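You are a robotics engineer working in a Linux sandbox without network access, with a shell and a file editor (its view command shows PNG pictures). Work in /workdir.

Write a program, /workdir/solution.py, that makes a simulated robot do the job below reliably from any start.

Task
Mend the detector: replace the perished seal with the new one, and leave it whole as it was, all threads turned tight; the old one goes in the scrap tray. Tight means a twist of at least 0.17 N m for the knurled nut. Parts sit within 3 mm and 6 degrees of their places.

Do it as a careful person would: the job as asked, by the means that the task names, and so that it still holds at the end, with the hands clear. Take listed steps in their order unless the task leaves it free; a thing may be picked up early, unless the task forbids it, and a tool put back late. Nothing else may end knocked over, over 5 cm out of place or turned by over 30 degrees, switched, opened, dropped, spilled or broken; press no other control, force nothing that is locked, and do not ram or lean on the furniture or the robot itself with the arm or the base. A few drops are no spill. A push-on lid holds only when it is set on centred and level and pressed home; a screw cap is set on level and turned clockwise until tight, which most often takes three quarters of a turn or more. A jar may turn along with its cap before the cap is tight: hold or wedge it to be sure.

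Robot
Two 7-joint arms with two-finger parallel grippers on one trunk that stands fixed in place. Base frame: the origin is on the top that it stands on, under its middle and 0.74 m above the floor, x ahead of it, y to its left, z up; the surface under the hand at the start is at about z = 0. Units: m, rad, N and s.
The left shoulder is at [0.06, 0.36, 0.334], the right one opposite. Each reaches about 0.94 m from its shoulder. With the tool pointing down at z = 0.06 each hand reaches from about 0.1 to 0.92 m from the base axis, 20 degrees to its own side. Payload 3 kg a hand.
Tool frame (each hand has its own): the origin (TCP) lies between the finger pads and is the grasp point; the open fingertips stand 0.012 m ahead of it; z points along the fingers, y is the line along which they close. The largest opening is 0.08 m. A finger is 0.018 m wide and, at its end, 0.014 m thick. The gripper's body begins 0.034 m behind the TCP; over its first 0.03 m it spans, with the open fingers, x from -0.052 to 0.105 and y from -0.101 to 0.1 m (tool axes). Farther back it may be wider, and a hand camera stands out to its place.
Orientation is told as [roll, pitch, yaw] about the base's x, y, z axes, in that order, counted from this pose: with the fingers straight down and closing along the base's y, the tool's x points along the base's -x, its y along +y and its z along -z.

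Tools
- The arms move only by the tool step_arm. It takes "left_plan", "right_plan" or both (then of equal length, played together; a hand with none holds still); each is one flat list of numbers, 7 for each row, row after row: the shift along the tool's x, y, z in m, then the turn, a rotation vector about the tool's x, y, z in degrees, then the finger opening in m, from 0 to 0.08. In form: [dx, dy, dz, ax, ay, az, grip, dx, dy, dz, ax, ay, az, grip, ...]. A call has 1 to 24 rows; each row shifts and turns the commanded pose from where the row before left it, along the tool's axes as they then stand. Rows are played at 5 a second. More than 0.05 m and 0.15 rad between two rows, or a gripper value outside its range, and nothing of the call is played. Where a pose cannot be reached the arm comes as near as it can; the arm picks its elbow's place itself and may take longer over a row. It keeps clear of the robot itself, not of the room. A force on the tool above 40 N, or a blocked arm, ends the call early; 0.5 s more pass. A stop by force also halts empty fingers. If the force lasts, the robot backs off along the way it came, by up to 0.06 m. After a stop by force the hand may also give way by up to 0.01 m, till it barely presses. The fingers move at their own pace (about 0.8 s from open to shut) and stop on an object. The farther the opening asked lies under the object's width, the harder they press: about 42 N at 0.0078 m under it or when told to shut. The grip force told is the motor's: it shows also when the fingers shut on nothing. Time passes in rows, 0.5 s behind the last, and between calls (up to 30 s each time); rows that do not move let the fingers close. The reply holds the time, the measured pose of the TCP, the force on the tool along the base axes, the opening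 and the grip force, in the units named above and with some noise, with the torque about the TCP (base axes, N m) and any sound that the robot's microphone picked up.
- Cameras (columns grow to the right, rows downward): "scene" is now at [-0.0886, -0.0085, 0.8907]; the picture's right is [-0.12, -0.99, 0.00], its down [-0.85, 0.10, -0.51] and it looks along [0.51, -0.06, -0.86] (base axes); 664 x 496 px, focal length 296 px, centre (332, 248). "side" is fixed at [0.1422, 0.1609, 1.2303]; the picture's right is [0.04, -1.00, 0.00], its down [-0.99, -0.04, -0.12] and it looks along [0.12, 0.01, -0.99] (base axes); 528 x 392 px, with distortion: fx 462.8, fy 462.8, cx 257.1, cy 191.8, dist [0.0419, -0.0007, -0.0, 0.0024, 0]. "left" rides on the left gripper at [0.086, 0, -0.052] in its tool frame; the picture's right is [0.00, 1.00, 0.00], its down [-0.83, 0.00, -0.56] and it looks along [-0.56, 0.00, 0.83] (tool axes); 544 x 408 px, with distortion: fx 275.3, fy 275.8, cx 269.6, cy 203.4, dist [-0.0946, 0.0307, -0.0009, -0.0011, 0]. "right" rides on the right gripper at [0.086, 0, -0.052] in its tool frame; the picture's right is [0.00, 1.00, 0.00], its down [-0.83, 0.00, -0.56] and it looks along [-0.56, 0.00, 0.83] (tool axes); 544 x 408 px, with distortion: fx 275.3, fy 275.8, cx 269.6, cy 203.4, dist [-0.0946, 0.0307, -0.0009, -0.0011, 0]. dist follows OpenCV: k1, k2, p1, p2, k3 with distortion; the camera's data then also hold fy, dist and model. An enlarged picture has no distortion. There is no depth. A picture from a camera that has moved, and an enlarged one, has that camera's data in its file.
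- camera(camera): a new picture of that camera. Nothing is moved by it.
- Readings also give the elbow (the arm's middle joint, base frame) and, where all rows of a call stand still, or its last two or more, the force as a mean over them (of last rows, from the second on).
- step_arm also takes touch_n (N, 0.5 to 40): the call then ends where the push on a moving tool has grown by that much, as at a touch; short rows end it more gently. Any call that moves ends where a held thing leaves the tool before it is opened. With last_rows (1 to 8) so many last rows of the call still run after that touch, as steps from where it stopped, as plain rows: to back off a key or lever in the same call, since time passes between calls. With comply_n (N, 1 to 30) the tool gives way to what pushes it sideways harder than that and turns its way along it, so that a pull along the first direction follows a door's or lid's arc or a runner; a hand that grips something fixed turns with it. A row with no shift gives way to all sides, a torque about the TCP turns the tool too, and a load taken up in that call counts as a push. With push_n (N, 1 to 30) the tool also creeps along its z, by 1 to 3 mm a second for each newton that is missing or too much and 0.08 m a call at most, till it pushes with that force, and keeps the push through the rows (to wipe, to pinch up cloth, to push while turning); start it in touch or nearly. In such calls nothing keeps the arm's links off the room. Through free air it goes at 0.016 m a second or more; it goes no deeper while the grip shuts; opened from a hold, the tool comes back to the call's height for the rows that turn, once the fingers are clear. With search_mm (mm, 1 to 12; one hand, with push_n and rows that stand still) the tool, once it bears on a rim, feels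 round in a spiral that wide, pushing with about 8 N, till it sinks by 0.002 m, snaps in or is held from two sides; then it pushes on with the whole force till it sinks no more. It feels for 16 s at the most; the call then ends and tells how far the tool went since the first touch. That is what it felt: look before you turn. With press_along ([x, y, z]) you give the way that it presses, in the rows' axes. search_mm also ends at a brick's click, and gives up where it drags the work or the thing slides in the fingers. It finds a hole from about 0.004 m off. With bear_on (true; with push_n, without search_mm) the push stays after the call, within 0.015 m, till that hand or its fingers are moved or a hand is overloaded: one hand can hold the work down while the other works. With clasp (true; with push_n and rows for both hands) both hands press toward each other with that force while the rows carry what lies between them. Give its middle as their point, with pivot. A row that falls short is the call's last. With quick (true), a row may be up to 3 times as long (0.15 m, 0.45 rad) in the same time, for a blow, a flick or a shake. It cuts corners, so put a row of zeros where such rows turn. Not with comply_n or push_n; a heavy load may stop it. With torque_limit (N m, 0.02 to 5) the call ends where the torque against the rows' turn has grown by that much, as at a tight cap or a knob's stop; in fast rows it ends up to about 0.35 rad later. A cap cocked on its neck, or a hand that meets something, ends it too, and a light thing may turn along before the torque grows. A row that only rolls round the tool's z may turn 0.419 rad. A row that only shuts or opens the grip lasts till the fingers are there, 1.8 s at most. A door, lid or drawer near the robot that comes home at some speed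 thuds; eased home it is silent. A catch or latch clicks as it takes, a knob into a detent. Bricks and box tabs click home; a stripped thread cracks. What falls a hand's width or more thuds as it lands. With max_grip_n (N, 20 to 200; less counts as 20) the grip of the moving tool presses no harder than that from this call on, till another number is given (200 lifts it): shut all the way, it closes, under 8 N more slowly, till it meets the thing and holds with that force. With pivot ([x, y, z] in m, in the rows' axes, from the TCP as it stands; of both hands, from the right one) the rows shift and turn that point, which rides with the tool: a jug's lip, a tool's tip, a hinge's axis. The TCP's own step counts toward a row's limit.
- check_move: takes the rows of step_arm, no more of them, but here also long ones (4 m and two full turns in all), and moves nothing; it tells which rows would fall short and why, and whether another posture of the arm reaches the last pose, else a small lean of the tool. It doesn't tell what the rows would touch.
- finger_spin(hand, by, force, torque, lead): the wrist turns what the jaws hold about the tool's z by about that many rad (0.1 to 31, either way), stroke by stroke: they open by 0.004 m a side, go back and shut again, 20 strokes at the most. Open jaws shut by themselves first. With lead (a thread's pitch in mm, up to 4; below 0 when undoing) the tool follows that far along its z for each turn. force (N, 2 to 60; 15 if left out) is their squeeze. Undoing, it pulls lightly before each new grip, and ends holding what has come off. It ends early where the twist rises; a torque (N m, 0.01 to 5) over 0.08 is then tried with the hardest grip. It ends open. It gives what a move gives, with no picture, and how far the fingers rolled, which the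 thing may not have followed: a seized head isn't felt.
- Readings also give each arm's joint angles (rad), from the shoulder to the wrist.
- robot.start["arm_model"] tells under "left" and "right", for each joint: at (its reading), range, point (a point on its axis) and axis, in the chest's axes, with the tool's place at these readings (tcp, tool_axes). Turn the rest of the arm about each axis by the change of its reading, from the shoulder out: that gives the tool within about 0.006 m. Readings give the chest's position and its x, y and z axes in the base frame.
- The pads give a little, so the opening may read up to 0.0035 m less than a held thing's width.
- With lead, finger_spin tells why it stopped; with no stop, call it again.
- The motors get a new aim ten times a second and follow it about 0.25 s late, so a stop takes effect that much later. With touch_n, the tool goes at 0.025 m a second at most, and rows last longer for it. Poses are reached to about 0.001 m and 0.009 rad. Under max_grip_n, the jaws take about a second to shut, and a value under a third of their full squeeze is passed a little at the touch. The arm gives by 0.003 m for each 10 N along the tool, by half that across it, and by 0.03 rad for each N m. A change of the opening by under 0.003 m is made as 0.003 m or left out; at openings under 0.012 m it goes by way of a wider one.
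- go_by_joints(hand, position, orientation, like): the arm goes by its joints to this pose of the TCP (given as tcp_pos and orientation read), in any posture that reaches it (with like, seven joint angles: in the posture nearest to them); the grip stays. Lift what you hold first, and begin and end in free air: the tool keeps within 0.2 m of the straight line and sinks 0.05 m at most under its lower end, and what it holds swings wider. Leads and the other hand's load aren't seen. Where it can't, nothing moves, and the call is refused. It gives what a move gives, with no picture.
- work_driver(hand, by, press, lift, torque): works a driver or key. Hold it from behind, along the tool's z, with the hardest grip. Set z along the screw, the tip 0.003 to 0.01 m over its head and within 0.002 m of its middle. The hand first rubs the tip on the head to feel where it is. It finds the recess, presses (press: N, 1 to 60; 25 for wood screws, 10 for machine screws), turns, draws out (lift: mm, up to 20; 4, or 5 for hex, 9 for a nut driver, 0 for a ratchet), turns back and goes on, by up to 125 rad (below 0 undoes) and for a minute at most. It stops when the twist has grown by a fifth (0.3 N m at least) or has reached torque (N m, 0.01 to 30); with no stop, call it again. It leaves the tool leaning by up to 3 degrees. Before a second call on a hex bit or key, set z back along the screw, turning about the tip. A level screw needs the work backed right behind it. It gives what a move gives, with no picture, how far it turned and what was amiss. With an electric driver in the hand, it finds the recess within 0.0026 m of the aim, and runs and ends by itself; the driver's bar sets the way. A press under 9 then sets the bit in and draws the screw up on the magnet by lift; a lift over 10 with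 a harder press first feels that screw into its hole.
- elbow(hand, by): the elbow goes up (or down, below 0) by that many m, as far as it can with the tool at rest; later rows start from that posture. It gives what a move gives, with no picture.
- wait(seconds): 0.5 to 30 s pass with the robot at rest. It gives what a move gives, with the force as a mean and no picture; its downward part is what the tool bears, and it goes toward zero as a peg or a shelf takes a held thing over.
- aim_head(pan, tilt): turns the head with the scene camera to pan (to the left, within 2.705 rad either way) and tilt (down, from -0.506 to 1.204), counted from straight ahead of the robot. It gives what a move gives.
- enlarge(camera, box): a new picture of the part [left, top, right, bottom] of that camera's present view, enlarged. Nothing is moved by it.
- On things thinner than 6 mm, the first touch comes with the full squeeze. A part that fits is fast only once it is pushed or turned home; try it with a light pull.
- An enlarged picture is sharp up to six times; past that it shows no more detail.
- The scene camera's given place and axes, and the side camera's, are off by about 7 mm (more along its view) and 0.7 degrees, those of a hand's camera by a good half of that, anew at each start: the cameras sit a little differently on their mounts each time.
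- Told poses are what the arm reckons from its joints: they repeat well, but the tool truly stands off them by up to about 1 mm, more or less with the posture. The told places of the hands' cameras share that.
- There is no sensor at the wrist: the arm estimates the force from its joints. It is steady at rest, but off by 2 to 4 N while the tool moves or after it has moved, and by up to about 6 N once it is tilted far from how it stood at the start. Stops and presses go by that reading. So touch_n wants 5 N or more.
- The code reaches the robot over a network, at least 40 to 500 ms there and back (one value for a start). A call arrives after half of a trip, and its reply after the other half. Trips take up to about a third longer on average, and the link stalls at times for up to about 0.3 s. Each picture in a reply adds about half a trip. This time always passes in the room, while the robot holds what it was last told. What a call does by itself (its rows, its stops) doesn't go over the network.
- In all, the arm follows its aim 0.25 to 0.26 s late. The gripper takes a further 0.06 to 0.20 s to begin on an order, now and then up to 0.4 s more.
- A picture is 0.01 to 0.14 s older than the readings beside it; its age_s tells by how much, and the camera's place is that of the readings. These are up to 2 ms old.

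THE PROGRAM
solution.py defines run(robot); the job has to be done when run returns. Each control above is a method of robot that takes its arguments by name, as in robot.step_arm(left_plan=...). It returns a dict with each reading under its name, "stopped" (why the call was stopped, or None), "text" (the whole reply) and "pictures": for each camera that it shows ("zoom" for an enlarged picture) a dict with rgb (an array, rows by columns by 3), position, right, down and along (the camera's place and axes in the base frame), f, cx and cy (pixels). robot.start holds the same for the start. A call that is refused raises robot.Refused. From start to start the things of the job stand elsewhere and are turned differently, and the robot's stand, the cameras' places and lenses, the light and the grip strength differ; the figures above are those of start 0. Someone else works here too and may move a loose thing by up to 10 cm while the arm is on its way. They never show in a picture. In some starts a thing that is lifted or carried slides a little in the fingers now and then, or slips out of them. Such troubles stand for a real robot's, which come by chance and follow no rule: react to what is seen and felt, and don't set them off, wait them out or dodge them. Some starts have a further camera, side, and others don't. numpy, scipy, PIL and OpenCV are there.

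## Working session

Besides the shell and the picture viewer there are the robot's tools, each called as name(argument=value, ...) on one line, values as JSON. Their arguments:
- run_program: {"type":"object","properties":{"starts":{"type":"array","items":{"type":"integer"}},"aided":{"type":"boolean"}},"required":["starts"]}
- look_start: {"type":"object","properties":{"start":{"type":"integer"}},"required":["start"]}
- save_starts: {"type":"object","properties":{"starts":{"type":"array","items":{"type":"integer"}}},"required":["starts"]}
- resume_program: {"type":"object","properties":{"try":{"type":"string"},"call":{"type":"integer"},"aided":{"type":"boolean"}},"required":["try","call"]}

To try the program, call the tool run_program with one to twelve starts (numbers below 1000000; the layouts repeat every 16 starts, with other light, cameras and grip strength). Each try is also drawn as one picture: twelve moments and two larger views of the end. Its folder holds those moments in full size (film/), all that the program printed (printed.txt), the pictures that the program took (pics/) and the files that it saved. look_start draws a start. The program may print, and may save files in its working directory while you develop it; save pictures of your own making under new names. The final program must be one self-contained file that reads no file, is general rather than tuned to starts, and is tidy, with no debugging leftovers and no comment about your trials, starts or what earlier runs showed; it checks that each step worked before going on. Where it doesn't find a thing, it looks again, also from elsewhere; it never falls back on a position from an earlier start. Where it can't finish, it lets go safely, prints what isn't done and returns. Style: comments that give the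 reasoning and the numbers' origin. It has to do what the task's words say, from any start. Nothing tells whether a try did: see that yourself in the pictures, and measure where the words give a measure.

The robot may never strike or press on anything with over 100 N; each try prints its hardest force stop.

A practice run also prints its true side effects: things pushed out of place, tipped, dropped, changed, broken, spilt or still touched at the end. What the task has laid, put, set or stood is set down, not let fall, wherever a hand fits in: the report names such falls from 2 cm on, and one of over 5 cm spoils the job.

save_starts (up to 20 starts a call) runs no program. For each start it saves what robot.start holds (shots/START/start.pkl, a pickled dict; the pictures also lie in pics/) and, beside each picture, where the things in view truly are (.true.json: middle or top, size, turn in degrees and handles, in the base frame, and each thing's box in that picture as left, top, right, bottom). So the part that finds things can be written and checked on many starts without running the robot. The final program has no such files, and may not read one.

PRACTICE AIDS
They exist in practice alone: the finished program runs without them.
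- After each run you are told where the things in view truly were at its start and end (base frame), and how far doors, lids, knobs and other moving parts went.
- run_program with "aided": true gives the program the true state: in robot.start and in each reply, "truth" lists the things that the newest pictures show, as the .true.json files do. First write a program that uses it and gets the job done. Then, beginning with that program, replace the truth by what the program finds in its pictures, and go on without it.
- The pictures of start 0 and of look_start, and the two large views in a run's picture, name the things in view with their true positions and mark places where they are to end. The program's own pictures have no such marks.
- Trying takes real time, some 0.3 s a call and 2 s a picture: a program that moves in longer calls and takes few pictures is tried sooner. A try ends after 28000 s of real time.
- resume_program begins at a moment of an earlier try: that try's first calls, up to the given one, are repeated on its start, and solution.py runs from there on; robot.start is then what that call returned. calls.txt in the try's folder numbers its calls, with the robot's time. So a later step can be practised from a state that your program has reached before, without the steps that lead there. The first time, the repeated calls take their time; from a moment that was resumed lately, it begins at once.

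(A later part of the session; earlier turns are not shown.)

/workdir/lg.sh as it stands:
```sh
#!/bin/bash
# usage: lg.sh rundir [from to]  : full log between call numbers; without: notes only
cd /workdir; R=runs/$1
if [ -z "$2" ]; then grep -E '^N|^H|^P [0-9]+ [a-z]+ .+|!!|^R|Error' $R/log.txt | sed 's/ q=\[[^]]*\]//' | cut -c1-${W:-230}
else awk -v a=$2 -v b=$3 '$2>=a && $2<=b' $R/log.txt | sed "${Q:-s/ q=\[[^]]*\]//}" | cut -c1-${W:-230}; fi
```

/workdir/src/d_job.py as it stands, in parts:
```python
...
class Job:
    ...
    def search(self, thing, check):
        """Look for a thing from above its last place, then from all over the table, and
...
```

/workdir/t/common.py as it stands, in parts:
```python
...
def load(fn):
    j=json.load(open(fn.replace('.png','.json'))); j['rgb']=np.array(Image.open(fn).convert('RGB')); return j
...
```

```bash
cd /workdir; W=200 ./lg.sh 080_start39 | awk '$2>=190' | grep -v '^P [0-9]* right $' | head -70
```

```text
N 193 t=355.3 in the way new seal
N 198 t=362.9 close new seal [0.3196 0.0574 0.    ] (([0.3197 0.0581 0.    ] 0 0.9913 ))
P 209 right seal[459 15 216]
H 209 seal [-0.8 0.1 0.5] tilt 0 w 37.5
N 209 t=374.0 park new seal [0.4597 0.0152 0.0145] 178.2
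m 212 t=381.0 11 [459.9 15.4 12.1] [0.2 0.1 178.1] F[-0.8 -0.2 0.3] Mz=-0.02 w=37.7 gf=3.0 {'touch_n': 6} !! stopped in row 11 (right hand): the force on the tool passed its limit at 40 N (the reading
N 212 t=381.0 TROUBLE stopped in row 11 (right hand): the force on the tool passed its limit at 40 N (the readings are from after the stop); the commanded pose is now the measured one
P 213 right seal[459 15 6]
H 213 seal [-0.9 0.4 -2.4] tilt 0 w 37.7
N 217 t=395.0 STEP perished seal into the scrap tray
P 221 right seal[209 -134 219]
H 221 seal [0.1 -0.0 -1.9] tilt 0 w 37.7
N 221 t=398.8 park new seal [ 0.2097 -0.1348  0.0145] 101.4
N 224 t=405.8 above new seal -0.0022
P 228 right seal[210 -135 6]
N 228 t=409.0 close new seal [ 0.2097 -0.1348  0.    ] (([ 0.2094 -0.1341  0.    ] 0 0.9913 ))
N 232 t=412.8 sits perished seal [-1.0409  1.3015  0.    ] 0 0.6634 0.6467
N 238 t=418.3 sideways [0.2421 0.0807 0.0552] -52.21
N 243 t=430.2 sits perished seal [0.4721 0.6487 0.    ] 0 0.6235 0.5813
P 250 right float[236 89 73]t1 old[237 87 61]t25
N 250 t=438.6 sits perished seal [-4.6624  6.9357  0.    ] 0 0.3872 0.3171
m 255 t=447.8 21 [242.0 80.5 109.4] [0.6 74.1 -52.0] F[0.2 -2.2 1.1] Mz=0.01 w=35.7 gf=3.0 {'touch_n': 15} !! stopped in row 11 (right hand): the held thing left the tool; the commanded pose is now th
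P 261 right float[236 89 73] old[488 -118 221]t5
H 261 perished seal [4.6 0.0 2.0] tilt 5 w 35.7
N 261 t=456.1 moved? vent head [ 0.5099 -0.2586  0.    ] [ 0.5139 -0.2866  0.    ] 0.46683657 0.8976
P 265 right old[488 -118 222]t5
H 265 perished seal [5.0 0.4 1.0] tilt 5 w 35.7
P 267 right old[488 -118 135]t4
H 267 perished seal [3.9 -0.4 0.9] tilt 4 w 35.7
N 267 t=459.0 tray [ 0.358 -0.12   0.   ] (([ 0.3561 -0.1204  0.    ] 94.59 0.9877))
P 273 right old[356 -119 10]
N 273 t=468.1 in tray (([ 0.3554 -0.1182  0.004 ] 0.9479 1))
N 276 t=475.6 STEP new seal on
N 282 t=480.5 close new seal [ 0.2094 -0.1341  0.    ] (([ 0.2095 -0.1339  0.    ] 0 1 ))
P 298 right seal[235 90 48]
N 298 t=505.8 sits new seal [-0.9217  0.8992  0.    ] 0 0.6974 0.6868
N 298 t=505.8 STEP sight tube on
N 305 t=512.0 close sight tube [ 0.1335 -0.035   0.    ] (([ 0.1335 -0.0343  0.    ] 0 0.948 ))
P 314 right tube[235 90 229] gasket[235 90 270]
H 314 sight tube [0.6 0.2 0.4] tilt 0 w 49.5
N 314 t=524.7 depth sight tube -0.6823 0.6639
N 318 t=532.6 above sight tube 0.001582
N 318 t=532.6 seated sight tube [-0.0006  0.0011  0.0016]
P 321 right tube[235 89 94] gasket[235 89 136]
N 321 t=535.0 sits sight tube [ 0.005  -0.0914  0.    ] 0 0.8876 1
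N 321 t=535.0 STEP vent head on
N 325 t=539.9 moved? vent head [ 0.5139 -0.2866  0.    ] [ 0.5059 -0.2546  0.    ] 0.8866009 1
N 330 t=543.3 close vent head [ 0.5059 -0.2546  0.    ] (([ 0.51   -0.2589  0.    ] 87.59 0.9543 ))
P 339 right head[235 89 222]y-90
H 339 vent head [0.9 -0.9 0.7] tilt 0 w 51.5
N 339 t=557.1 depth vent head 0.3754 0.7929
N 342 t=562.3 above vent head 0.0003246
N 342 t=562.3 seated vent head [-0.     -0.0001  0.0003]
P 345 right head[235 90 164]y-90
N 345 t=564.3 sits vent head [0.2891 0.6165 0.    ] 0.2479 0.7903 0.8404
N 345 t=564.3 STEP second nut on
N 351 t=569.6 close knurled nut [0.3845 0.0162 0.    ] (([0.3848 0.0165 0.    ] 0 0.8375 ))
P 363 right nut[237 130 206]t1
H 363 knurled nut [2.5 0.3 0.4] tilt 1 w 24.2
N 363 t=583.2 depth knurled nut -0.5237 0.7835
N 369 t=591.0 above knurled nut 0.001024
N 369 t=591.0 seated knurled nut [-0.0013  0.0007  0.001 ]
P 383 right nut[235 131 164]
N 383 t=658.6 sits knurled nut [-2.1999  1.3376  0.    ] 0 0.8313 1
N 383 t=658.6 STEP first nut on
N 389 t=664.3 close knurled nut [ 0.2112 -0.0594  0.    ] (([ 0.2104 -0.0589  0.    ] 0 0.7375 ))
m 396 t=672.8 5 [210.7 -59.8 100.3] [0.2 0.3 108.4] F[0.2 -1.5 -1.1] Mz=-0.11 w=19.3 gf=0.1  !! stopped in row 2 (right hand): the held thing left the tool; the commanded pose is now the measured one 
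N 396 t=672.8 TROUBLE a part has slipped out of the fingers
P 397 right nut[173 -70 8]t180
H 397 knurled nut [-2.7 38.7 83.9] tilt 180 w 19.3
```

```bash
cd /workdir; W=420 ./lg.sh 080_start39 209 216; echo; W=330 ./lg.sh 080_start39 397 470 | grep -v '^P [0-9]* right $' | head -60
```

```text
P 209 right seal[459 15 216]
H 209 seal [-0.8 0.1 0.5] tilt 0 w 37.5
N 209 t=374.0 park new seal [0.4597 0.0152 0.0145] 178.2
m 210 t=376.1 6 [458.9 14.7 54.5] [0.2 0.1 178.2] F[-1.2 -2.1 -0.7] Mz=0.16 w=37.5 gf=2.5   
m 211 t=378.1 7 [459.7 15.2 21.9] [0.2 0.1 178.1] F[-1.6 -0.6 0.4] Mz=0.12 w=37.5 gf=3.4 {'touch_n': 7}  
m 212 t=381.0 11 [459.9 15.4 12.1] [0.2 0.1 178.1] F[-0.8 -0.2 0.3] Mz=-0.02 w=37.7 gf=3.0 {'touch_n': 6} !! stopped in row 11 (right hand): the force on the tool passed its limit at 40 N (the readings are from after the stop); the commanded pose is now the measured one 
N 212 t=381.0 TROUBLE stopped in row 11 (right hand): the force on the tool passed its limit at 40 N (the readings are from after the stop); the commanded pose is now the measured one
P 213 right seal[459 15 6]
H 213 seal [-0.9 0.4 -2.4] tilt 0 w 37.7
m 214 t=386.5 24 [459.9 15.0 131.1] [0.2 0.1 178.1] F[-1.7 -0.2 -1.9] Mz=-0.08 w=37.7 gf=2.5 {'touch_n': 15}  
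m 215 t=390.5 17 [459.6 15.1 214.8] [0.1 0.1 178.1] F[-0.2 -0.8 -1.7] Mz=-0.04 w=37.5 gf=2.7 {'touch_n': 15}  
m 216 t=392.2 4 [459.1 14.8 360.2] [0.1 0.1 178.2] F[-1.5 1.1 0.8] Mz=-0.02 w=37.5 gf=2.9   

P 397 right nut[173 -70 8]t180
H 397 knurled nut [-2.7 38.7 83.9] tilt 180 w 19.3
m 398 t=673.9 1 [210.6 -59.7 100.3] [0.2 0.4 108.4] F[0.3 -1.0 -1.1] Mz=-0.09 w=42.3 gf=0.1   
m 399 t=679.1 23 [210.6 -59.7 215.1] [0.2 0.4 108.5] F[-1.2 -0.1 -0.9] Mz=-0.06 w=42.3 gf=0.1 {'touch_n': 15}  
m 400 t=680.5 4 [210.2 -60.6 360.3] [0.1 0.3 108.4] F[0.2 -0.5 -0.8] Mz=-0.06 w=42.3 gf=0.1   
m 401 t=682.2 go_by_joints [350.2 -50.2 359.9] [-0.1 0.1 92.1] F[-2.1 -1.0 -0.8] Mz=0.23 w=42.3 gf=0.0   
N 401 t=682.2 STEP first nut on
m 403 t=683.9 4 [210.0 -58.6 360.0] [-0.1 -0.1 93.4] F[0.1 -0.6 -0.9] Mz=0.09 w=42.3 gf=0.0   
m 404 t=685.5 5 [210.2 -57.9 226.1] [0.0 0.0 93.4] F[-0.3 -0.8 -0.5] Mz=0.18 w=42.3 gf=0.1   
N 405 t=685.5 moved? knurled nut [ 0.2104 -0.0589  0.    ] [ 0.176  -0.0746  0.    ] 0.83018935 1
m 407 t=686.9 2 [175.9 -75.2 224.5] [-0.2 -0.1 97.6] F[-1.3 0.7 -0.9] Mz=0.05 w=42.3 gf=0.0   
m 409 t=689.1 6 [175.9 -74.4 61.3] [0.2 0.2 98.1] F[-1.8 -1.2 -1.0] Mz=0.19 w=42.3 gf=0.2   
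N 410 t=689.1 close knurled nut [ 0.176  -0.0746  0.    ] (([ 0.1741 -0.0703  0.    ] 0 0.7908 OVER) ([ 0.1744 -0.0759  0.    ] 98.34 0.5896 SIDE))
c 412 right hand would fall short: row 3 (row 3: joint 4 at its end (1 is at the shoulder); short by 0.199 m and 0.0 rad; another posture of the a
m 414 t=691.9 5 [172.7 -70.6 60.8] [0.0 -22.1 113.2] F[0.3 -1.5 -0.1] Mz=0.14 w=42.3 gf=0.0   
m 415 t=692.9 2 [174.7 -69.9 35.8] [0.1 -22.3 113.7] F[-1.0 -1.6 -0.5] Mz=0.16 w=42.3 gf=0.2   
m 416 t=694.3 4 [174.5 -70.6 15.9] [0.3 -21.8 113.7] F[0.4 -0.4 0.2] Mz=0.17 w=42.3 gf=0.0 {'touch_n': 7}  
m 417 t=695.8 1 [174.5 -70.6 15.9] [0.3 -21.8 113.7] F[0.3 -0.3 0.5] Mz=0.19 w=24.2 gf=35.5   
m 418 t=697.8 7 [174.4 -70.3 50.5] [0.0 -22.1 113.7] F[-0.9 -0.6 0.2] Mz=-0.02 w=24.2 gf=35.4 {'touch_n': 15}  
c 419 right hand would fall short: row 2, 3, 4, 5 (row 2: joint 5, 6, 7 at its end (1 is at the shoulder); short by 0.015 m and 0.471 rad; another
c 420 right hand would fall short: row 2, 3, 4 (row 2: joint 5, 6 at its end (1 is at the shoulder); short by 0.154 m and 0.576 rad; another postu
c 421 right hand would fall short: row 2, 3, 4 (row 2: joint 5, 6 at its end (1 is at the shoulder); short by 0.166 m and 0.576 rad; another postu
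c 422 right hand would fall short: row 2, 3 (row 2: joint 5, 6 at its end (1 is at the shoulder); short by 0.351 m and 1.152 rad; another posture 
c 423 right hand would fall short: row 2, 3 (row 2: joint 5, 6 at its end (1 is at the shoulder); short by 0.373 m and 1.169 rad; another posture 
c 424 right hand would fall short: row 2, 3 (row 2: joint 5, 6 at its end (1 is at the shoulder); short by 0.317 m and 1.152 rad; another posture 
c 425 right hand would fall short: row 2, 3 (row 2: joint 5, 6 at its end (1 is at the shoulder); short by 0.332 m and 1.152 rad; another posture 
c 426 right hand would fall short: row 2, 3 (row 2: joint 5, 6 at its end (1 is at the shoulder); short by 0.375 m and 1.152 rad; another posture 
c 427 right hand would fall short: row 2, 3, 4, 5 (row 2: joint 5, 6 at its end (1 is at the shoulder); short by 0.079 m and 0.593 rad; another po
c 428 right hand would fall short: row 2, 3 (row 2: joint 5, 6 at its end (1 is at the shoulder); short by 0.383 m and 1.152 rad; another posture 
c 429 right hand would fall short: row 2, 3, 4 (row 2: joint 5, 6 at its end (1 is at the shoulder); short by 0.154 m and 0.576 rad; another postu
c 430 right hand would fall short: row 2, 3, 4 (row 2: joint 5, 6 at its end (1 is at the shoulder); short by 0.162 m and 0.576 rad; another postu
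c 431 right hand would fall short: row 2, 3, 4 (row 2: joint 5, 6 at its end (1 is at the shoulder); short by 0.162 m and 0.593 rad; another postu
c 432 right hand would fall short: row 2, 3, 4 (row 2: joint 5, 6 at its end (1 is at the shoulder); short by 0.176 m and 0.611 rad; another postu
c 433 right hand would fall short: row 2, 3, 4 (row 2: joint 5, 6 at its end (1 is at the shoulder); short by 0.147 m and 0.593 rad; another postu
c 434 right hand would fall short: row 2, 3, 4 (row 2: joint 5, 6 at its end (1 is at the shoulder); short by 0.154 m and 0.593 rad; another postu
c 435 right hand would fall short: row 2, 3 (row 2: joint 5, 6 at its end (1 is at the shoulder); short by 0.349 m and 1.152 rad; another posture 
c 436 right hand would fall short: row 2, 3 (row 2: joint 5, 6 at its end (1 is at the shoulder); short by 0.369 m and 1.152 rad; another posture 
c 437 right hand would fall short: row 2, 3, 4, 5 (row 2: joint 5, 6 at its end (1 is at the shoulder); short by 0.083 m and 0.593 rad; another po
c 438 right hand would fall short: row 2, 3, 4 (row 2: joint 5, 6 at its end (1 is at the shoulder); short by 0.159 m and 0.628 rad; another postu
c 439 right hand would fall short: row 2, 3 (row 2: joint 5, 6 at its end (1 is at the shoulder); short by 0.364 m and 1.169 rad; another posture 
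c 440 right hand would fall short: row 2, 3, 4 (row 2: joint 5, 6 at its end (1 is at the shoulder); short by 0.176 m and 0.576 rad; another postu
c 441 right hand would fall short: row 2, 3, 4 (row 2: joint 5, 6 at its end (1 is at the shoulder); short by 0.177 m and 0.593 rad; another postu
c 442 right hand would fall short: row 2, 3, 4, 5 (row 2: joint 5, 6, 7 at its end (1 is at the shoulder); short by 0.076 m and 0.681 rad; another
c 443 right hand would fall short: row 2, 3, 4 (row 2: joint 5, 6 at its end (1 is at the shoulder); short by 0.181 m and 0.611 rad; another postu
c 444 right hand would fall short: row 2, 3, 4 (row 2: joint 5, 6, 7 at its end (1 is at the shoulder); short by 0.023 m and 0.785 rad; another po
c 445 right hand would fall short: row 2, 3, 4 (row 2: joint 5, 6 at its end (1 is at the shoulder); short by 0.161 m and 0.576 rad; another postu
c 446 right hand would fall short: row 2, 3, 4 (row 2: joint 5, 6 at its end (1 is at the shoulder); short by 0.146 m and 0.698 rad; another postu
c 447 right hand would fall short: row 2, 3, 4 (row 2: joint 5, 6 at its end (1 is at the shoulder); short by 0.154 m and 0.716 rad; another postu
c 448 right hand would fall short: row 2, 3, 4 (row 2: joint 5, 6 at its end (1 is at the shoulder); short by 0.161 m and 0.593 rad; another postu
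c 449 right hand would fall short: row 2, 3, 4 (row 2: joint 5, 6 at its end (1 is at the shoulder); short by 0.173 m and 0.576 rad; another postu
c 450 right hand would fall short: row 2, 3, 4 (row 2: joint 5, 6 at its end (1 is at the shoulder); short by 0.158 m and 0.611 rad; another postu
c 451 right hand would fall short: row 2, 3 (row 2: joint 5, 6 at its end (1 is at the shoulder); short by 0.396 m and 1.152 rad; another posture 
c 452 right hand would fall short: row 2, 3, 4 (row 2: joint 5, 6 at its end (1 is at the shoulder); short by 0.173 m and 0.593 rad; another postu
c 453 right hand would fall short: row 2, 3, 4, 5 (row 2: joint 5, 6, 7 at its end (1 is at the shoulder); short by 0.08 m and 0.681 rad; another 
c 454 right hand would fall short: row 2, 3 (row 2: joint 5, 6 at its end (1 is at the shoulder); short by 0.366 m and 1.152 rad; another posture 
c 455 right hand would fall short: row 2, 3, 4 (row 2: joint 5, 6 at its end (1 is at the shoulder); short by 0.028 m and 0.663 rad; another postu
c 456 right hand would fall short: row 2, 3, 4, 5 (row 2: joint 5, 6 at its end (1 is at the shoulder); short by 0.089 m and 0.611 rad; another po
c 457 right hand would fall short: row 2, 3 (row 2: joint 5, 6 at its end (1 is at the shoulder); short by 0.351 m and 1.169 rad; another posture 
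c 458 right hand would fall short: row 2, 3 (row 2: joint 5, 6 at its end (1 is at the shoulder); short by 0.389 m and 1.152 rad; another posture 
N 458 t=697.8 TROUBLE every free place is out of reach
```

```bash
cd /workdir; W=250 ./lg.sh 080_start21 | tail -22 | grep -v '^P [0-9]* right $'
```

```text
m 512 t=760.3 5 [382.6 -152.9 268.8] [0.2 -21.2 33.6] F[0.7 0.0 0.4] Mz=0.02 w=41.6 gf=0.0 {'touch_n': 15}  !! ['right hand out of reach, approached as far as the arm can: row 1 (row 1: joint 5, 6 at its end (1 is at the shoulder); short by 0.01 m an
m 513 t=761.2 4 [382.9 -151.0 268.8] [0.2 -21.2 34.1] F[0.5 -0.2 0.1] Mz=-0.01 w=41.6 gf=0.1 {'touch_n': 15}  !! ['right hand out of reach, approached as far as the arm can: row 1 (row 1: joint 5, 6 at its end (1 is at the shoulder); short by 0.013 m
m 514 t=762.0 4 [381.6 -149.8 269.8] [0.2 -21.2 35.1] F[0.3 -0.3 0.7] Mz=0.03 w=41.6 gf=0.0 {'touch_n': 15}  !! ['right hand out of reach, approached as far as the arm can: row 1 (row 1: joint 5, 6 at its end (1 is at the shoulder); short by 0.013 m 
N 514 t=762.0 STEP first nut on
m 538 t=766.6 2 [382.8 -154.3 267.7] [0.2 -21.2 34.1] F[1.2 -0.2 1.1] Mz=-0.03 w=41.6 gf=0.1   !! ['right hand out of reach, approached as far as the arm can: row 1 (row 1: joint 5, 6 at its end (1 is at the shoulder); short by 0.021 m and 0.087 rad)
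m 539 t=767.5 10 [380.9 -145.8 265.7] [0.5 -20.8 35.9] F[1.5 -1.0 0.7] Mz=0.05 w=41.6 gf=0.0   !! ['right hand out of reach, approached as far as the arm can: row 1 (row 1: joint 5, 6 at its end (1 is at the shoulder); short by 0.017 m and 0.07 rad)'
N 539 t=767.5 TROUBLE a pose was out of reach
m 541 t=768.5 3 [380.9 -145.9 268.8] [0.2 -21.2 35.9] F[0.8 -1.0 -0.1] Mz=0.14 w=41.6 gf=0.0   !! ['right hand out of reach, approached as far as the arm can: row 1 (row 1: joint 5, 6 at its end (1 is at the shoulder); short by 0.029 m and 0.0 rad)']
m 542 t=769.4 4 [380.9 -145.0 268.6] [0.2 -21.2 37.0] F[0.5 -0.6 -0.1] Mz=0.06 w=41.6 gf=0.0 {'touch_n': 15}  !! ['right hand out of reach, approached as far as the arm can: row 1 (row 1: joint 5, 6 at its end (1 is at the shoulder); short by 0.013 m
m 543 t=770.2 4 [379.7 -144.0 268.6] [0.2 -21.2 37.4] F[1.2 -0.3 0.8] Mz=0.14 w=41.6 gf=0.1 {'touch_n': 15}  !! ['right hand out of reach, approached as far as the arm can: row 1 (row 1: joint 5, 6 at its end (1 is at the shoulder); short by 0.013 m 
m 544 t=771.0 4 [379.8 -142.3 268.6] [0.2 -21.2 37.9] F[0.5 -0.1 0.9] Mz=0.14 w=41.6 gf=0.1 {'touch_n': 15}  !! ['right hand out of reach, approached as far as the arm can: row 1 (row 1: joint 5, 6 at its end (1 is at the shoulder); short by 0.013 m 
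m 545 t=771.9 4 [379.0 -141.5 268.3] [0.2 -21.2 38.7] F[1.1 -0.7 0.7] Mz=0.09 w=41.6 gf=0.0 {'touch_n': 15}  !! ['right hand out of reach, approached as far as the arm can: row 1 (row 1: joint 5, 6 at its end (1 is at the shoulder); short by 0.012 m 
N 545 t=771.9 STEP first nut on
m 569 t=776.1 3 [381.4 -150.9 266.2] [-0.2 -20.9 36.9] F[1.3 -0.8 0.0] Mz=0.10 w=41.6 gf=0.0   !! ['right hand out of reach, approached as far as the arm can: row 1 (row 1: joint 5, 6 at its end (1 is at the shoulder); short by 0.01 m and 0.052 rad)'
m 570 t=776.9 10 [380.0 -142.2 264.5] [0.1 -20.5 38.3] F[1.2 -0.7 0.6] Mz=0.00 w=41.6 gf=0.1   !! ['right hand out of reach, approached as far as the arm can: row 1 (row 1: joint 5, 6 at its end (1 is at the shoulder); short by 0.017 m and 0.07 rad)'
N 570 t=776.9 TROUBLE a pose was out of reach
m 572 t=778.0 3 [379.8 -142.9 266.5] [-0.2 -20.9 38.5] F[1.7 -1.1 0.2] Mz=-0.02 w=41.6 gf=0.0   !! ['right hand out of reach, approached as far as the arm can: row 1 (row 1: joint 5, 6 at its end (1 is at the shoulder); short by 0.029 m and 0.0 rad)'
m 573 t=778.8 4 [378.9 -141.8 266.5] [-0.2 -20.9 39.0] F[1.9 -0.9 -0.1] Mz=0.03 w=41.6 gf=0.1 {'touch_n': 15}  !! ['right hand out of reach, approached as far as the arm can: row 1 (row 1: joint 5, 6 at its end (1 is at the shoulder); short by 0.013 
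m 574 t=779.6 4 [379.2 -140.0 266.5] [-0.2 -20.9 39.8] F[1.7 -1.2 0.0] Mz=-0.06 w=41.6 gf=0.0 {'touch_n': 15}  !! ['right hand out of reach, approached as far as the arm can: row 1 (row 1: joint 5, 6 at its end (1 is at the shoulder); short by 0.013 
m 575 t=780.5 4 [378.1 -139.2 266.6] [-0.2 -20.9 40.3] F[1.2 -0.6 -0.3] Mz=-0.11 w=41.6 gf=0.1 {'touch_n': 15}  !! ['right hand out of reach, approached as far as the arm can: row 1 (row 1: joint 5, 6 at its end (1 is at the shoulder); short by 0.012
m 576 t=781.4 4 [377.9 -138.3 267.4] [-0.2 -20.9 40.8] F[1.1 -1.1 -0.9] Mz=0.04 w=41.6 gf=0.1 {'touch_n': 15}  !! ['right hand out of reach, approached as far as the arm can: row 1 (row 1: joint 5, 6 at its end (1 is at the shoulder); short by 0.012 
m 577 t=782.2 3 [376.9 -138.5 268.9] [-0.3 -21.4 41.2] F[1.0 -0.7 -1.2] Mz=0.08 w=41.6 gf=0.1 {'touch_n': 15}  !! ['right hand out of reach, approached as far as the arm can: row 1 (row 1: joint 5, 6 at its end (1 is at the shoulder); short by 0.012 
```

```bash
cd /workdir; Q='s/F\[[^]]*\] Mz=[^ ]*//;s/right hand out of reach, approached as far as the arm can//' W=250 ./lg.sh 080_start21 0 500 | grep -v '^[cP]' | tail -48 | head -44; python3 - <<'P'
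import pickle,glob
f=sorted(glob.glob('/workdir/shots/*/start.pkl'))[0]
s=pickle.load(open(f,'rb')); print(s['arm_model']['right']['range'])
P
```

```text
m 393 t=685.0 1 [335.0 98.5 171.3] [0.0 0.0 34.8]  w=18.7 gf=0.1    q=[0.68 0.21 0.35 2.27 -0.12 0.68 0.51]
N 393 t=685.0 TROUBLE a nut is no longer on its stud
m 395 t=687.6 9 [334.8 98.4 214.9] [0.0 0.0 34.9]  w=18.7 gf=0.0 {'touch_n': 15}   q=[0.66 0.12 0.37 2.25 -0.07 0.78 0.47]
m 396 t=689.0 4 [334.8 97.8 360.1] [0.0 -0.1 34.8]  w=18.7 gf=0.1    q=[0.65 -0.07 0.38 2.07 0.03 1.13 0.40]
m 397 t=691.6 go_by_joints [350.0 -50.1 360.0] [-0.1 0.1 92.1]  w=18.7 gf=0.1    q=[0.49 -0.41 0.30 2.41 0.13 1.13 -0.90]
N 397 t=691.6 STEP first nut on
m 398 t=693.1 4 [335.3 99.6 360.4] [0.0 0.1 89.8]  w=18.7 gf=0.0    q=[0.54 -0.06 0.49 2.06 0.03 1.14 -0.56]
m 399 t=694.8 5 [334.6 99.8 214.6] [0.0 -0.1 89.8]  w=18.7 gf=0.1    q=[0.55 0.14 0.49 2.25 -0.09 0.78 -0.47]
N 400 t=694.8 sits knurled nut [-0.5539 -3.0415  0.    ] 0 0.2255 0
m 402 t=696.4 3 [334.5 99.5 311.5] [0.0 -0.2 89.8]  w=18.7 gf=0.1    q=[0.53 -0.02 0.50 2.15 0.01 1.01 -0.55]
m 403 t=699.1 10 [335.8 99.4 308.5] [0.3 -0.1 13.8]  w=18.7 gf=0.0    q=[0.52 -0.01 0.51 2.15 0.01 1.00 0.78]
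m 405 t=700.5 aim_head [335.7 99.4 308.6] [0.3 0.0 14.1]  w=18.7 gf=0.0 {'pan': 0.0, 'tilt': 1.1}   q=[0.52 -0.01 0.51 2.15 0.01 1.00 0.78]
N 407 t=700.5 search knurled nut (([ 0.3946 -0.1916  0.    ] 0.99970376) ([ 0.3937 -0.1984  0.    ] 0.9724936))
m 409 t=704.0 10 [395.5 -191.3 311.6] [-0.1 0.0 12.2]  w=18.7 gf=0.1    q=[0.33 -0.52 0.13 2.63 0.07 1.02 0.19]
m 411 t=709.8 24 [394.8 -191.7 194.0] [-0.3 0.2 11.7]  w=18.7 gf=0.0 {'touch_n': 10}   q=[0.32 -0.28 0.16 2.78 0.07 0.64 0.21]
m 412 t=714.1 18 [394.4 -192.4 105.6] [-0.3 0.1 11.7]  w=18.7 gf=0.2 {'touch_n': 10}   q=[0.29 0.01 0.18 2.81 -0.02 0.33 0.28]
m 413 t=715.1 2 [394.1 -193.1 60.6] [-0.4 0.3 11.7]  w=18.7 gf=0.0    q=[0.30 0.18 0.13 2.78 -0.14 0.19 0.37]
N 414 t=715.1 close knurled nut [ 0.3946 -0.1916  0.    ] (([ 0.3962 -0.1981  0.    ] 0 0.8626 OVER))
m 417 t=717.3 3 [396.3 -197.9 60.6] [0.1 -21.9 10.7]  w=41.6 gf=0.1    q=[1.23 0.40 -0.76 2.93 -0.31 -0.47 0.67]
m 418 t=718.4 2 [395.9 -198.3 36.1] [-0.2 -21.9 10.6]  w=41.6 gf=0.0    q=[1.16 0.52 -0.68 2.89 -0.31 -0.55 0.72]
m 419 t=719.8 4 [396.9 -198.3 20.6] [-0.2 -21.9 10.7]  w=41.6 gf=0.0 {'touch_n': 7}  !! [': row 4 (row 4: joint 6 at its end (1 is at the shoulder); short by 0.004 m and 0.0 rad)'] q=[0.82 0.51 -0.27 2.88 0.05 -0.58 0.38]
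N 419 t=719.8 TROUBLE a pose was out of reach
m 421 t=725.9 24 [396.9 -197.9 139.7] [-0.1 -21.8 10.6]  w=41.6 gf=0.0 {'touch_n': 15}   q=[0.98 0.06 -0.21 2.64 2.10 -0.23 -1.56]
m 422 t=729.5 15 [396.9 -198.0 214.4] [0.0 -21.7 10.5]  w=41.6 gf=0.1 {'touch_n': 15}   q=[0.77 -0.08 -0.14 2.48 2.73 -0.43 -2.35]
m 423 t=730.6 4 [397.4 -197.7 269.1] [-0.2 -21.9 10.7]  w=41.6 gf=0.1   !! [': row 2 (row 2: joint 5, 6 at its end (1 is at the shoulder); short by 0.018 m and 0.0 rad)'] q=[0.62 -0.17 -0.03 2.40 2.85 -0.57 -2.52]
m 424 t=731.4 6 [395.6 -193.4 270.2] [-0.1 -21.9 13.2]  w=41.6 gf=0.1 {'touch_n': 15}  !! [': row 1 (row 1: joint 5, 6 at its end (1 is at the shoulder); short by 0.008 m and 0.052 rad)'] q=[0.64 -0.17 -0.05 2.40 2.88 -0.57 -2.58]
m 425 t=732.3 6 [394.7 -191.0 270.0] [-0.1 -21.9 14.7]  w=41.6 gf=0.0 {'touch_n': 15}  !! [': row 1 (row 1: joint 5, 6 at its end (1 is at the shoulder); short by 0.01 m and 0.07 rad)'] q=[0.69 -0.18 -0.09 2.40 2.88 -0.57 -2.61]
m 426 t=733.1 5 [393.8 -189.1 269.7] [-0.1 -21.9 15.7]  w=41.6 gf=0.2 {'touch_n': 15}  !! [': row 1 (row 1: joint 5, 6 at its end (1 is at the shoulder); short by 0.012 m and 0.087 rad)'] q=[0.71 -0.18 -0.12 2.40 2.88 -0.56 -2.62]
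m 427 t=734.0 5 [393.6 -187.4 270.5] [0.0 -21.6 16.8]  w=41.6 gf=0.2 {'touch_n': 15}  !! [': row 1 (row 1: joint 5, 6 at its end (1 is at the shoulder); short by 0.012 m and 0.087 rad)'] q=[0.79 -0.18 -0.19 2.40 2.87 -0.57 -2.64]
N 427 t=734.0 STEP first nut on
m 451 t=738.5 2 [393.7 -188.5 269.3] [0.0 -21.6 17.8]  w=41.6 gf=0.0   !! [': row 1 (row 1: joint 5, 6 at its end (1 is at the shoulder); short by 0.005 m and 0.087 rad)'] q=[0.81 -0.18 -0.22 2.40 2.88 -0.57 -2.66]
m 452 t=739.4 12 [390.9 -176.3 266.9] [0.3 -20.8 20.6]  w=41.6 gf=0.2   !! [': row 1 (row 1: joint 5, 6 at its end (1 is at the shoulder); short by 0.013 m and 0.052 rad)'] q=[0.97 -0.17 -0.35 2.39 2.88 -0.57 -2.69]
N 452 t=739.4 TROUBLE a pose was out of reach
m 454 t=740.4 3 [391.3 -176.5 268.9] [0.1 -21.3 21.1]  w=41.6 gf=0.0   !! [': row 1 (row 1: joint 5, 6 at its end (1 is at the shoulder); short by 0.029 m and 0.0 rad)'] q=[0.97 -0.18 -0.35 2.39 2.87 -0.57 -2.68]
m 455 t=741.3 5 [390.3 -175.3 269.5] [0.5 -21.4 21.8]  w=41.6 gf=0.1 {'touch_n': 15}  !! [': row 1 (row 1: joint 5, 6 at its end (1 is at the shoulder); short by 0.011 m and 0.087 rad)'] q=[0.99 -0.18 -0.37 2.39 2.88 -0.57 -2.71]
m 456 t=742.1 5 [389.3 -173.3 269.4] [0.5 -21.4 22.8]  w=41.6 gf=0.1 {'touch_n': 15}  !! [': row 1 (row 1: joint 5, 6 at its end (1 is at the shoulder); short by 0.011 m and 0.087 rad)'] q=[1.02 -0.18 -0.39 2.39 2.88 -0.57 -2.72]
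m 457 t=742.9 5 [389.6 -171.1 269.5] [0.5 -21.4 23.8]  w=41.6 gf=0.1 {'touch_n': 15}  !! [': row 1 (row 1: joint 5, 6 at its end (1 is at the shoulder); short by 0.011 m and 0.087 rad)'] q=[1.05 -0.18 -0.42 2.39 2.88 -0.57 -2.74]
m 458 t=743.9 5 [388.3 -169.2 269.4] [0.5 -21.4 24.8]  w=41.6 gf=0.1 {'touch_n': 15}  !! [': row 1 (row 1: joint 5, 6 at its end (1 is at the shoulder); short by 0.011 m and 0.087 rad)'] q=[1.07 -0.18 -0.44 2.39 2.88 -0.56 -2.75]
N 458 t=743.9 STEP first nut on
m 479 t=747.7 1 [388.3 -171.4 268.3] [0.5 -21.4 24.8]  w=41.6 gf=0.0   !! [': row 1 (row 1: joint 5, 6 at its end (1 is at the shoulder); short by 0.027 m and 0.105 rad)'] q=[1.07 -0.19 -0.44 2.40 2.88 -0.56 -2.75]
m 480 t=748.5 11 [387.3 -163.7 266.9] [0.6 -20.9 27.0]  w=41.6 gf=0.1   !! [': row 1 (row 1: joint 5, 6 at its end (1 is at the shoulder); short by 0.017 m and 0.07 rad)'] q=[1.19 -0.18 -0.55 2.38 2.88 -0.57 -2.78]
N 480 t=748.5 TROUBLE a pose was out of reach
m 482 t=749.6 3 [387.3 -163.8 268.9] [0.4 -21.3 27.0]  w=41.6 gf=0.2   !! [': row 1 (row 1: joint 5, 6 at its end (1 is at the shoulder); short by 0.029 m and 0.0 rad)'] q=[1.19 -0.19 -0.54 2.39 2.86 -0.57 -2.76]
m 483 t=750.4 5 [386.2 -162.6 268.8] [0.4 -21.3 28.1]  w=41.6 gf=0.1 {'touch_n': 15}  !! [': row 1 (row 1: joint 5, 6 at its end (1 is at the shoulder); short by 0.011 m and 0.087 rad)'] q=[1.20 -0.19 -0.55 2.39 2.87 -0.56 -2.78]
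[[-2.86234, 2.86234], [-1.72788, 1.72788], [-2.86234, 2.86234], [0.10472, 3.03687], [-2.86234, 2.86234], [-0.57596, 3.12414], [-3.64774, 2.07694]]
```

```bash
cd /workdir; Q='s/F\[[^]]*\] Mz=[^ ]*//;s/right hand out of reach, approached as far as the arm can//' W=250 ./lg.sh 080_start39 401 620 | grep -v '^[cP]' | head -36
```

```text
m 401 t=682.2 go_by_joints [350.2 -50.2 359.9] [-0.1 0.1 92.1]  w=42.3 gf=0.0    q=[0.49 -0.41 0.29 2.41 0.13 1.13 -0.90]
N 401 t=682.2 STEP first nut on
m 403 t=683.9 4 [210.0 -58.6 360.0] [-0.1 -0.1 93.4]  w=42.3 gf=0.0    q=[0.67 -0.75 0.38 2.63 0.27 1.24 -0.77]
m 404 t=685.5 5 [210.2 -57.9 226.1] [0.0 0.0 93.4]  w=42.3 gf=0.1    q=[0.68 -0.54 0.48 2.85 0.34 0.81 -0.77]
N 405 t=685.5 moved? knurled nut [ 0.2104 -0.0589  0.    ] [ 0.176  -0.0746  0.    ] 0.83018935 1
m 407 t=686.9 2 [175.9 -75.2 224.5] [-0.2 -0.1 97.6]  w=42.3 gf=0.0    q=[0.77 -0.67 0.49 2.94 0.40 0.85 -0.81]
m 409 t=689.1 6 [175.9 -74.4 61.3] [0.2 0.2 98.1]  w=42.3 gf=0.2    q=[0.52 0.09 0.54 2.96 -0.43 0.11 -0.23]
N 410 t=689.1 close knurled nut [ 0.176  -0.0746  0.    ] (([ 0.1741 -0.0703  0.    ] 0 0.7908 OVER) ([ 0.1744 -0.0759  0.    ] 98.34 0.5896 SIDE))
m 414 t=691.9 5 [172.7 -70.6 60.8] [0.0 -22.1 113.2]  w=42.3 gf=0.0    q=[0.29 0.30 0.46 3.03 -0.69 -0.37 -0.57]
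m 415 t=692.9 2 [174.7 -69.9 35.8] [0.1 -22.3 113.7]  w=42.3 gf=0.2    q=[0.44 0.42 0.35 3.00 -0.55 -0.44 -0.72]
m 416 t=694.3 4 [174.5 -70.6 15.9] [0.3 -21.8 113.7]  w=42.3 gf=0.0 {'touch_n': 7}   q=[0.52 0.51 0.29 2.97 -0.47 -0.50 -0.78]
m 417 t=695.8 1 [174.5 -70.6 15.9] [0.3 -21.8 113.7]  w=24.2 gf=35.5    q=[0.52 0.51 0.29 2.97 -0.46 -0.50 -0.78]
m 418 t=697.8 7 [174.4 -70.3 50.5] [0.0 -22.1 113.7]  w=24.2 gf=35.4 {'touch_n': 15}   q=[0.36 0.35 0.41 3.02 -0.62 -0.39 -0.64]
N 458 t=697.8 TROUBLE every free place is out of reach
H 459 knurled nut [1.6 -0.2 -1.0] tilt 180 w 24.2
m 460 t=707.0 24 [173.4 -69.6 170.8] [-0.2 -21.9 113.5]  w=24.2 gf=35.9 {'touch_n': 15}   q=[0.23 -0.05 0.53 2.71 -2.26 -0.50 1.13]
m 461 t=709.4 9 [174.1 -70.3 214.9] [-0.2 -21.8 113.5]  w=24.2 gf=35.8 {'touch_n': 15}   q=[1.18 -0.15 -0.33 2.62 -2.57 -0.57 1.54]
m 462 t=710.6 4 [174.1 -69.5 234.0] [-0.3 -21.9 113.5]  w=24.2 gf=35.7   !! [': row 1 (row 1: joint 5, 6 at its end (1 is at the shoulder); short by 0.018 m and 0.0 rad)'] q=[1.70 -0.25 -0.74 2.57 -2.86 -0.57 1.89]
N 462 t=710.6 DROP knurled nut 2 3
m 463 t=711.4 3 [174.9 -69.4 234.0] [-0.3 -21.9 113.0]  w=24.2 gf=36.0   !! [': row 1 (row 1: joint 5, 6 at its end (1 is at the shoulder); short by 0.027 m and 0.07 rad)'] q=[1.70 -0.25 -0.74 2.57 -2.86 -0.57 1.90]
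m 464 t=712.4 1 [175.8 -69.5 233.7] [-0.3 -21.9 113.0]  w=36.1 gf=0.1   !! ['heard: thud'] q=[1.70 -0.25 -0.74 2.57 -2.86 -0.57 1.89]
N 464 t=712.4 STEP first nut on
N 504 t=712.4 TROUBLE every free place is out of reach
H 505 knurled nut [-123.8 -132.2 117.0] tilt 0 w 36.1
m 506 t=716.9 1 [175.8 -69.5 233.7] [-0.3 -21.9 113.0]  w=42.1 gf=0.2    q=[1.70 -0.25 -0.74 2.57 -2.86 -0.57 1.89]
m 507 t=717.6 4 [174.8 -69.5 235.7] [-0.3 -21.9 113.0]  w=42.1 gf=0.0   !! [': row 1 (row 1: joint 5, 6 at its end (1 is at the shoulder); short by 0.03 m and 0.0 rad)'] q=[1.69 -0.26 -0.73 2.57 -2.86 -0.57 1.91]
m 508 t=718.4 3 [176.8 -68.6 235.7] [-0.3 -21.9 113.0]  w=42.1 gf=0.0 {'touch_n': 15}  !! [': row 1 (row 1: joint 5, 6 at its end (1 is at the shoulder); short by 0.027 m and 0.07 rad)'] q=[1.69 -0.25 -0.74 2.56 -2.86 -0.58 1.90]
m 509 t=719.2 3 [178.2 -68.5 236.3] [-0.8 -21.7 112.6]  w=42.1 gf=0.0 {'touch_n': 15}  !! [': row 1 (row 1: joint 5, 6 at its end (1 is at the shoulder); short by 0.027 m and 0.07 rad)'] q=[1.68 -0.25 -0.72 2.56 -2.87 -0.57 1.92]
m 510 t=720.0 3 [180.4 -68.5 236.2] [-0.8 -21.7 112.7]  w=42.1 gf=0.1 {'touch_n': 15}  !! [': row 1 (row 1: joint 5, 6 at its end (1 is at the shoulder); short by 0.027 m and 0.07 rad)'] q=[1.68 -0.25 -0.73 2.56 -2.87 -0.57 1.91]
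m 511 t=720.8 3 [181.2 -68.6 237.2] [-1.3 -21.5 112.3]  w=42.1 gf=0.2 {'touch_n': 15}  !! [': row 1 (row 1: joint 5, 6 at its end (1 is at the shoulder); short by 0.027 m and 0.07 rad)'] q=[1.65 -0.25 -0.69 2.56 -2.88 -0.57 1.93]
N 511 t=720.8 STEP first nut on
m 552 t=724.6 6 [184.9 -58.3 234.9] [-1.3 -20.2 110.2]  w=42.1 gf=0.1   !! [': row 1 (row 1: joint 5, 6 at its end (1 is at the shoulder); short by 0.011 m and 0.052 rad)'] q=[1.64 -0.20 -0.66 2.52 -2.87 -0.57 1.98]
N 552 t=724.6 TROUBLE a pose was out of reach
m 554 t=725.5 4 [185.1 -58.0 236.7] [-1.3 -20.2 110.1]  w=42.1 gf=0.0   !! [': row 1 (row 1: joint 5, 6 at its end (1 is at the shoulder); short by 0.03 m and 0.0 rad)'] q=[1.63 -0.21 -0.66 2.52 -2.87 -0.57 1.98]
m 555 t=726.2 3 [186.7 -58.1 236.8] [-1.8 -20.1 110.3]  w=42.1 gf=0.1 {'touch_n': 15}  !! [': row 1 (row 1: joint 5, 6 at its end (1 is at the shoulder); short by 0.026 m and 0.052 rad)'] q=[1.61 -0.21 -0.64 2.52 -2.88 -0.57 1.98]
m 556 t=727.0 3 [188.1 -58.1 237.8] [-1.8 -20.1 109.8]  w=42.1 gf=0.1 {'touch_n': 15}  !! [': row 1 (row 1: joint 5, 6 at its end (1 is at the shoulder); short by 0.026 m and 0.052 rad)'] q=[1.60 -0.21 -0.63 2.52 -2.88 -0.57 1.99]
```

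```bash
cd /workdir; python3 - <<'P'
import glob,re
for f in sorted(glob.glob('runs/0[4-8][0-9]_*/log.txt')):
    L=open(f).read().split('\n')
    step=''
    for i,l in enumerate(L):
        if ' STEP ' in l: step=l.split('STEP ')[1]
        if 'TROUBLE' in l and ('slipped' in l or 'not come up' in l):
            m=[x for x in L[max(0,i-6):i] if x.startswith('m ')]
            p=[x for x in L[i:i+3] if x.startswith('P ')]
            pos=re.search(r'\[[^]]*\]',m[-1]).group(0) if m else ''
            print(f.split('/')[1],step[:22].ljust(22),pos.ljust(22),(p[0].split('right')[-1] if p else '')[:110])
P
```

```text
041_start10 second nut on          [185.1 90.8 168.0]      nut[193 79 8]
041_start11 second nut on          [300.6 213.4 225.2]     nut[360 181 8]t180
041_start18 perished seal into the [191.4 180.6 120.6]     float[184 189 73] old[179 196 88]t58
041_start25 perished seal into the [141.9 130.5 117.1]     old[133 137 64]t18
041_start25 perished seal into the [138.6 128.7 58.0]      old[133 139 63]t23
041_start25 perished seal into the [139.2 128.4 55.9]      old[132 140 60]t23
041_start25 perished seal into the [139.2 128.3 55.8]      old[133 140 60]t22
041_start5 vent head on           [534.8 -85.5 47.8]      head[538 -86 21]y-105
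041_start5 second nut on          [184.4 188.6 44.7]      nut[182 188 8]
041_start5 second nut on          [249.6 184.3 215.0]     nut[228 181 11]t42
043_start25                        [143.2 130.9 116.8]     float[136 140 73] old[131 136 89]t51
045_start25                        [138.8 128.3 55.3]      float[134 139 73]t1 old[133 138 60]t26
045_start25                        [138.4 128.6 55.5]      float[134 139 73] old[133 138 60]t25
045_start25                        [138.8 128.7 55.3]      float[135 140 73] old[133 139 61]t23
045_start25                        [139.3 128.2 55.7]      float[135 140 73]t2 old[133 139 60]t24
045_start25 scrap                  [138.8 128.7 55.4]      float[135 140 73] old[133 139 60]t23
045_start25 scrap                  [139.3 128.4 55.8]      float[134 140 73] old[133 139 60]t23
045_start25 scrap                  [139.2 128.1 55.7]      float[134 140 73] old[133 140 60]t23
045_start25 scrap                  [139.0 128.8 55.6]      float[135 140 73] old[133 140 60]t22
045_start25 scrap                  [139.0 128.9 55.1]      float[134 140 73] old[133 140 60]t22
047_start25                        [142.7 129.8 129.5]     float[136 141 73] old[137 142 60]t24
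047_start25                        [146.1 132.2 56.3]      old[136 142 60]t24
047_start25                        [141.6 131.2 70.0]      float[138 143 76]t14 old[139 144 65]t33
047_start25                        [143.2 129.7 72.1]      float[139 142 76]t13 old[140 144 66]t31
047_start25 scrap                  [146.0 132.4 56.3]      float[135 141 73] old[137 142 60]t25
047_start25 scrap                  [141.7 131.3 68.8]      float[138 143 75]t13 old[139 144 64]t32
047_start25 scrap                  [146.2 132.0 56.1]      float[135 141 73] old[137 142 60]t24
047_start25 scrap                  [141.5 131.5 69.1]      float[138 143 75]t14 old[139 144 64]t33
047_start25 scrap                  [142.0 131.3 71.1]      float[138 143 75]t13 old[139 144 66]t33
049_start10 sight tube on          [235.6 15.0 100.8]      tube[236 17 64]t3 gasket[235 16 106]t3
049_start10 second nut on          [238.3 121.4 224.7]     nut[221 113 8]
049_start11 second nut on          [412.6 86.6 186.7]      nut[403 86 13]t90
049_start13 perished seal into the [267.5 85.9 130.2]      old[267 76 60]t22
049_start37 sight tube on          [210.3 239.9 97.0]      tube[214 236 40]t1 gasket[213 241 87]t1
049_start38 perished seal into the [327.3 131.7 119.7]     float[335 139 73]t1 old[333 137 74]t18
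049_start38 perished seal into the [328.0 131.3 116.7]     float[335 139 73] old[330 145 89]t56
049_start39 first nut on           [209.5 -59.8 50.9]      nut[206 -60 13]t1
053_start38 scrap                  [329.0 129.1 135.6]     float[334 140 73] old[417 168 37]t71
059_start42 perished seal into the [342.7 133.1 227.0]     old[337 138 61]t23
059_start42 perished seal into the [342.5 129.8 124.5]     float[334 140 73] old[332 141 62]t23
059_start42 perished seal into the [342.6 130.1 107.6]     float[332 143 75]t12 old[325 152 88]t68
059_start48 second nut off         [460.6 40.5 225.0]      gasket[335 140 136] nut[451 52 10]t14
062_start51 perished seal into the [339.7 132.1 74.8]      
064_start63 vent head on           [184.7 189.6 44.5]      head[184 190 21]y-149
070_start54 new seal on            [336.0 141.1 128.2]     float[337 139 74]t6 seal[338 139 62]t22
073_start54 head                   [271.7 161.4 215.0]     head[240 165 24]y-106t4
075_start10 second nut off         [336.3 180.8 215.0]     gasket[335 140 136] nut[336 179 171]t21
075_start5 first nut off          [435.8 15.1 116.4]      nut[447 29 13]t72
075_start5 first nut off          [508.1 -19.3 170.0]     nut[515 -25 8]
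076_start20 perished seal into the [342.8 130.2 76.9]      
076_start20 first nut on           [185.1 89.6 51.5]       nut[193 93 8]
076_start21 perished seal into the [244.4 -85.2 219.4]     old[245 -87 10]
076_start25 vent head off          [384.7 64.9 48.5]       head[384 65 21]y-83
076_start25 vent head on           [373.1 13.5 190.8]      head[379 23 21]y-60
080_start21 second nut on          [245.2 186.3 178.5]     nut[236 214 13]t90
080_start32 sight tube off         [334.9 140.3 150.0]     tube[336 140 99] gasket[337 137 148]t30 tray[459 -230 11]y-122
080_start33 sight tube off         [234.5 139.0 254.6]     float[236 140 73] tube[237 139 95]t3 gasket[238 139 137]t3
080_start34 perished seal into the [191.8 186.2 227.7]     float[185 190 73] old[182 189 60]t23
080_start36 perished seal into the [342.2 130.4 126.0]     float[336 141 73] old[338 141 62]t21
080_start39 first nut on           [210.7 -59.8 100.3]     nut[173 -70 8]t180
```

```bash
cd /workdir; for r in 080_start23 080_start41 080_start33 080_start36; do echo == $r; W=210 ./lg.sh $r | grep -v '^P [0-9]* [a-z]* $' | awk '/test drop/{c++} {a[NR]=$0; if(/test drop/) k=NR} END{for(i=k;i<k+9;i++) print a[i]}'; done
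```

```text
== 080_start23
N 106 t=268.8 TROUBLE test drop
P 107 right gasket[235 90 136] nut[169 99 8]t3
H 107 knurled nut [-44.6 4.8 208.5] tilt 3 w 36.3
N 110 t=274.1 STEP second nut off
N 113 t=277.8 sits knurled nut [-0.551  -2.8568  0.    ] 0 0.21 0
N 120 t=284.1 search knurled nut (([0.1665 0.0959 0.    ] 0.9974187) ([0.1687 0.1    0.    ] 0.9998822))
N 126 t=292.6 search knurled nut (([0.1687 0.1    0.    ] 0.99992543))
N 132 t=301.2 search knurled nut (([0.1687 0.1    0.    ] 0.9997598))
N 138 t=309.7 search knurled nut (([0.1687 0.1    0.    ] 0.99978554))
== 080_start41
N 106 t=283.8 TROUBLE test drop
P 107 right gasket[135 140 136] nut[187 121 14]
H 107 knurled nut [-59.0 -5.7 202.1] tilt 0 w 35.8
N 110 t=289.1 STEP second nut off
N 114 t=294.6 moved? knurled nut [0.2281 0.0771 0.    ] [0.1873 0.1211 0.006 ] 1.0 1
N 117 t=299.7 sits knurled nut [ 0.0021 -2.7986  0.    ] 0 0.2556 0
N 124 t=306.8 search knurled nut (([0.2748 0.3868 0.    ] 0.55378026) ([0.2734 0.3813 0.    ] 0.59169275))
N 170 t=332.0 search knurled nut (([0.1871 0.1219 0.006 ] 0.9992732) ([0.2734 0.3797 0.    ] 0.58773637))
N 177 t=342.8 search knurled nut (([0.1864 0.1195 0.006 ] 1.0) ([0.2734 0.3797 0.    ] 0.6172162))
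== 080_start33
N 272 t=469.1 TROUBLE test drop
P 273 right tube[412 90 40] gasket[413 90 82] nut[361 40 8] old[364 64 15]t159
H 273 perished seal [-199.8 89.1 62.6] tilt 159 w 61.7
N 276 t=475.7 STEP perished seal into the scrap tray
N 283 t=481.8 tray [ 0.25  -0.236  0.   ] (([ 0.252  -0.2335  0.    ] 53.52 1))
N 284 t=481.8 in tray ()
N 288 t=487.2 moved? vent head [ 0.4847 -0.0098  0.    ] [0.4407 0.0702 0.    ] 0.48890892 0.01585
N 288 t=487.2 moved? perished seal [0.2793 0.0236 0.    ] [0.3637 0.0675 0.    ] 0.90546554 1
N 291 t=489.8 sits perished seal [-1.9601  9.1243  0.    ] 0 0.2325 0.03592
== 080_start36
N 294 t=535.9 TROUBLE test drop
P 295 right head[232 165 17]y-100t122
H 295 vent head [4.6 66.7 206.0] tilt 122 w 63.6
N 298 t=540.6 STEP vent head on
N 301 t=544.0 sits vent head [-0.6578  4.9631  0.    ] -0.2747 0.3076 0.2633
N 308 t=550.0 search vent head (([ 0.4856 -0.1556  0.    ] 0.7339674) ([0.5336 0.1484 0.    ] 0.72576) ([ 0.038 -0.012  0.   ] 0.63988066) ([ 0.438 -0.068  0.   ] 0.5348885))
N 357 t=567.4 search vent head (([0.2376 0.1604 0.    ] 0.8272265) ([0.3696 0.1084 0.    ] 0.7486346) ([ 0.4256 -0.1116  0.    ] 0.67764485) ([0.3696 0.1804 0.    ] 0.6229886) ([ 0.038 -0.012  0.   ] 0.6416234)
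P 364 right tray[459 -103 11]y-64
N 367 t=578.9 search vent head (([ 0.484 -0.152  0.   ] 0.74987745) ([0.532 0.148 0.   ] 0.74759454) ([ 0.444 -0.064  0.   ] 0.72291857) ([ 0.038 -0.012  0.   ] 0.63896483) ([ 0.426 -0.112  0.   ] 0.5032098))
```

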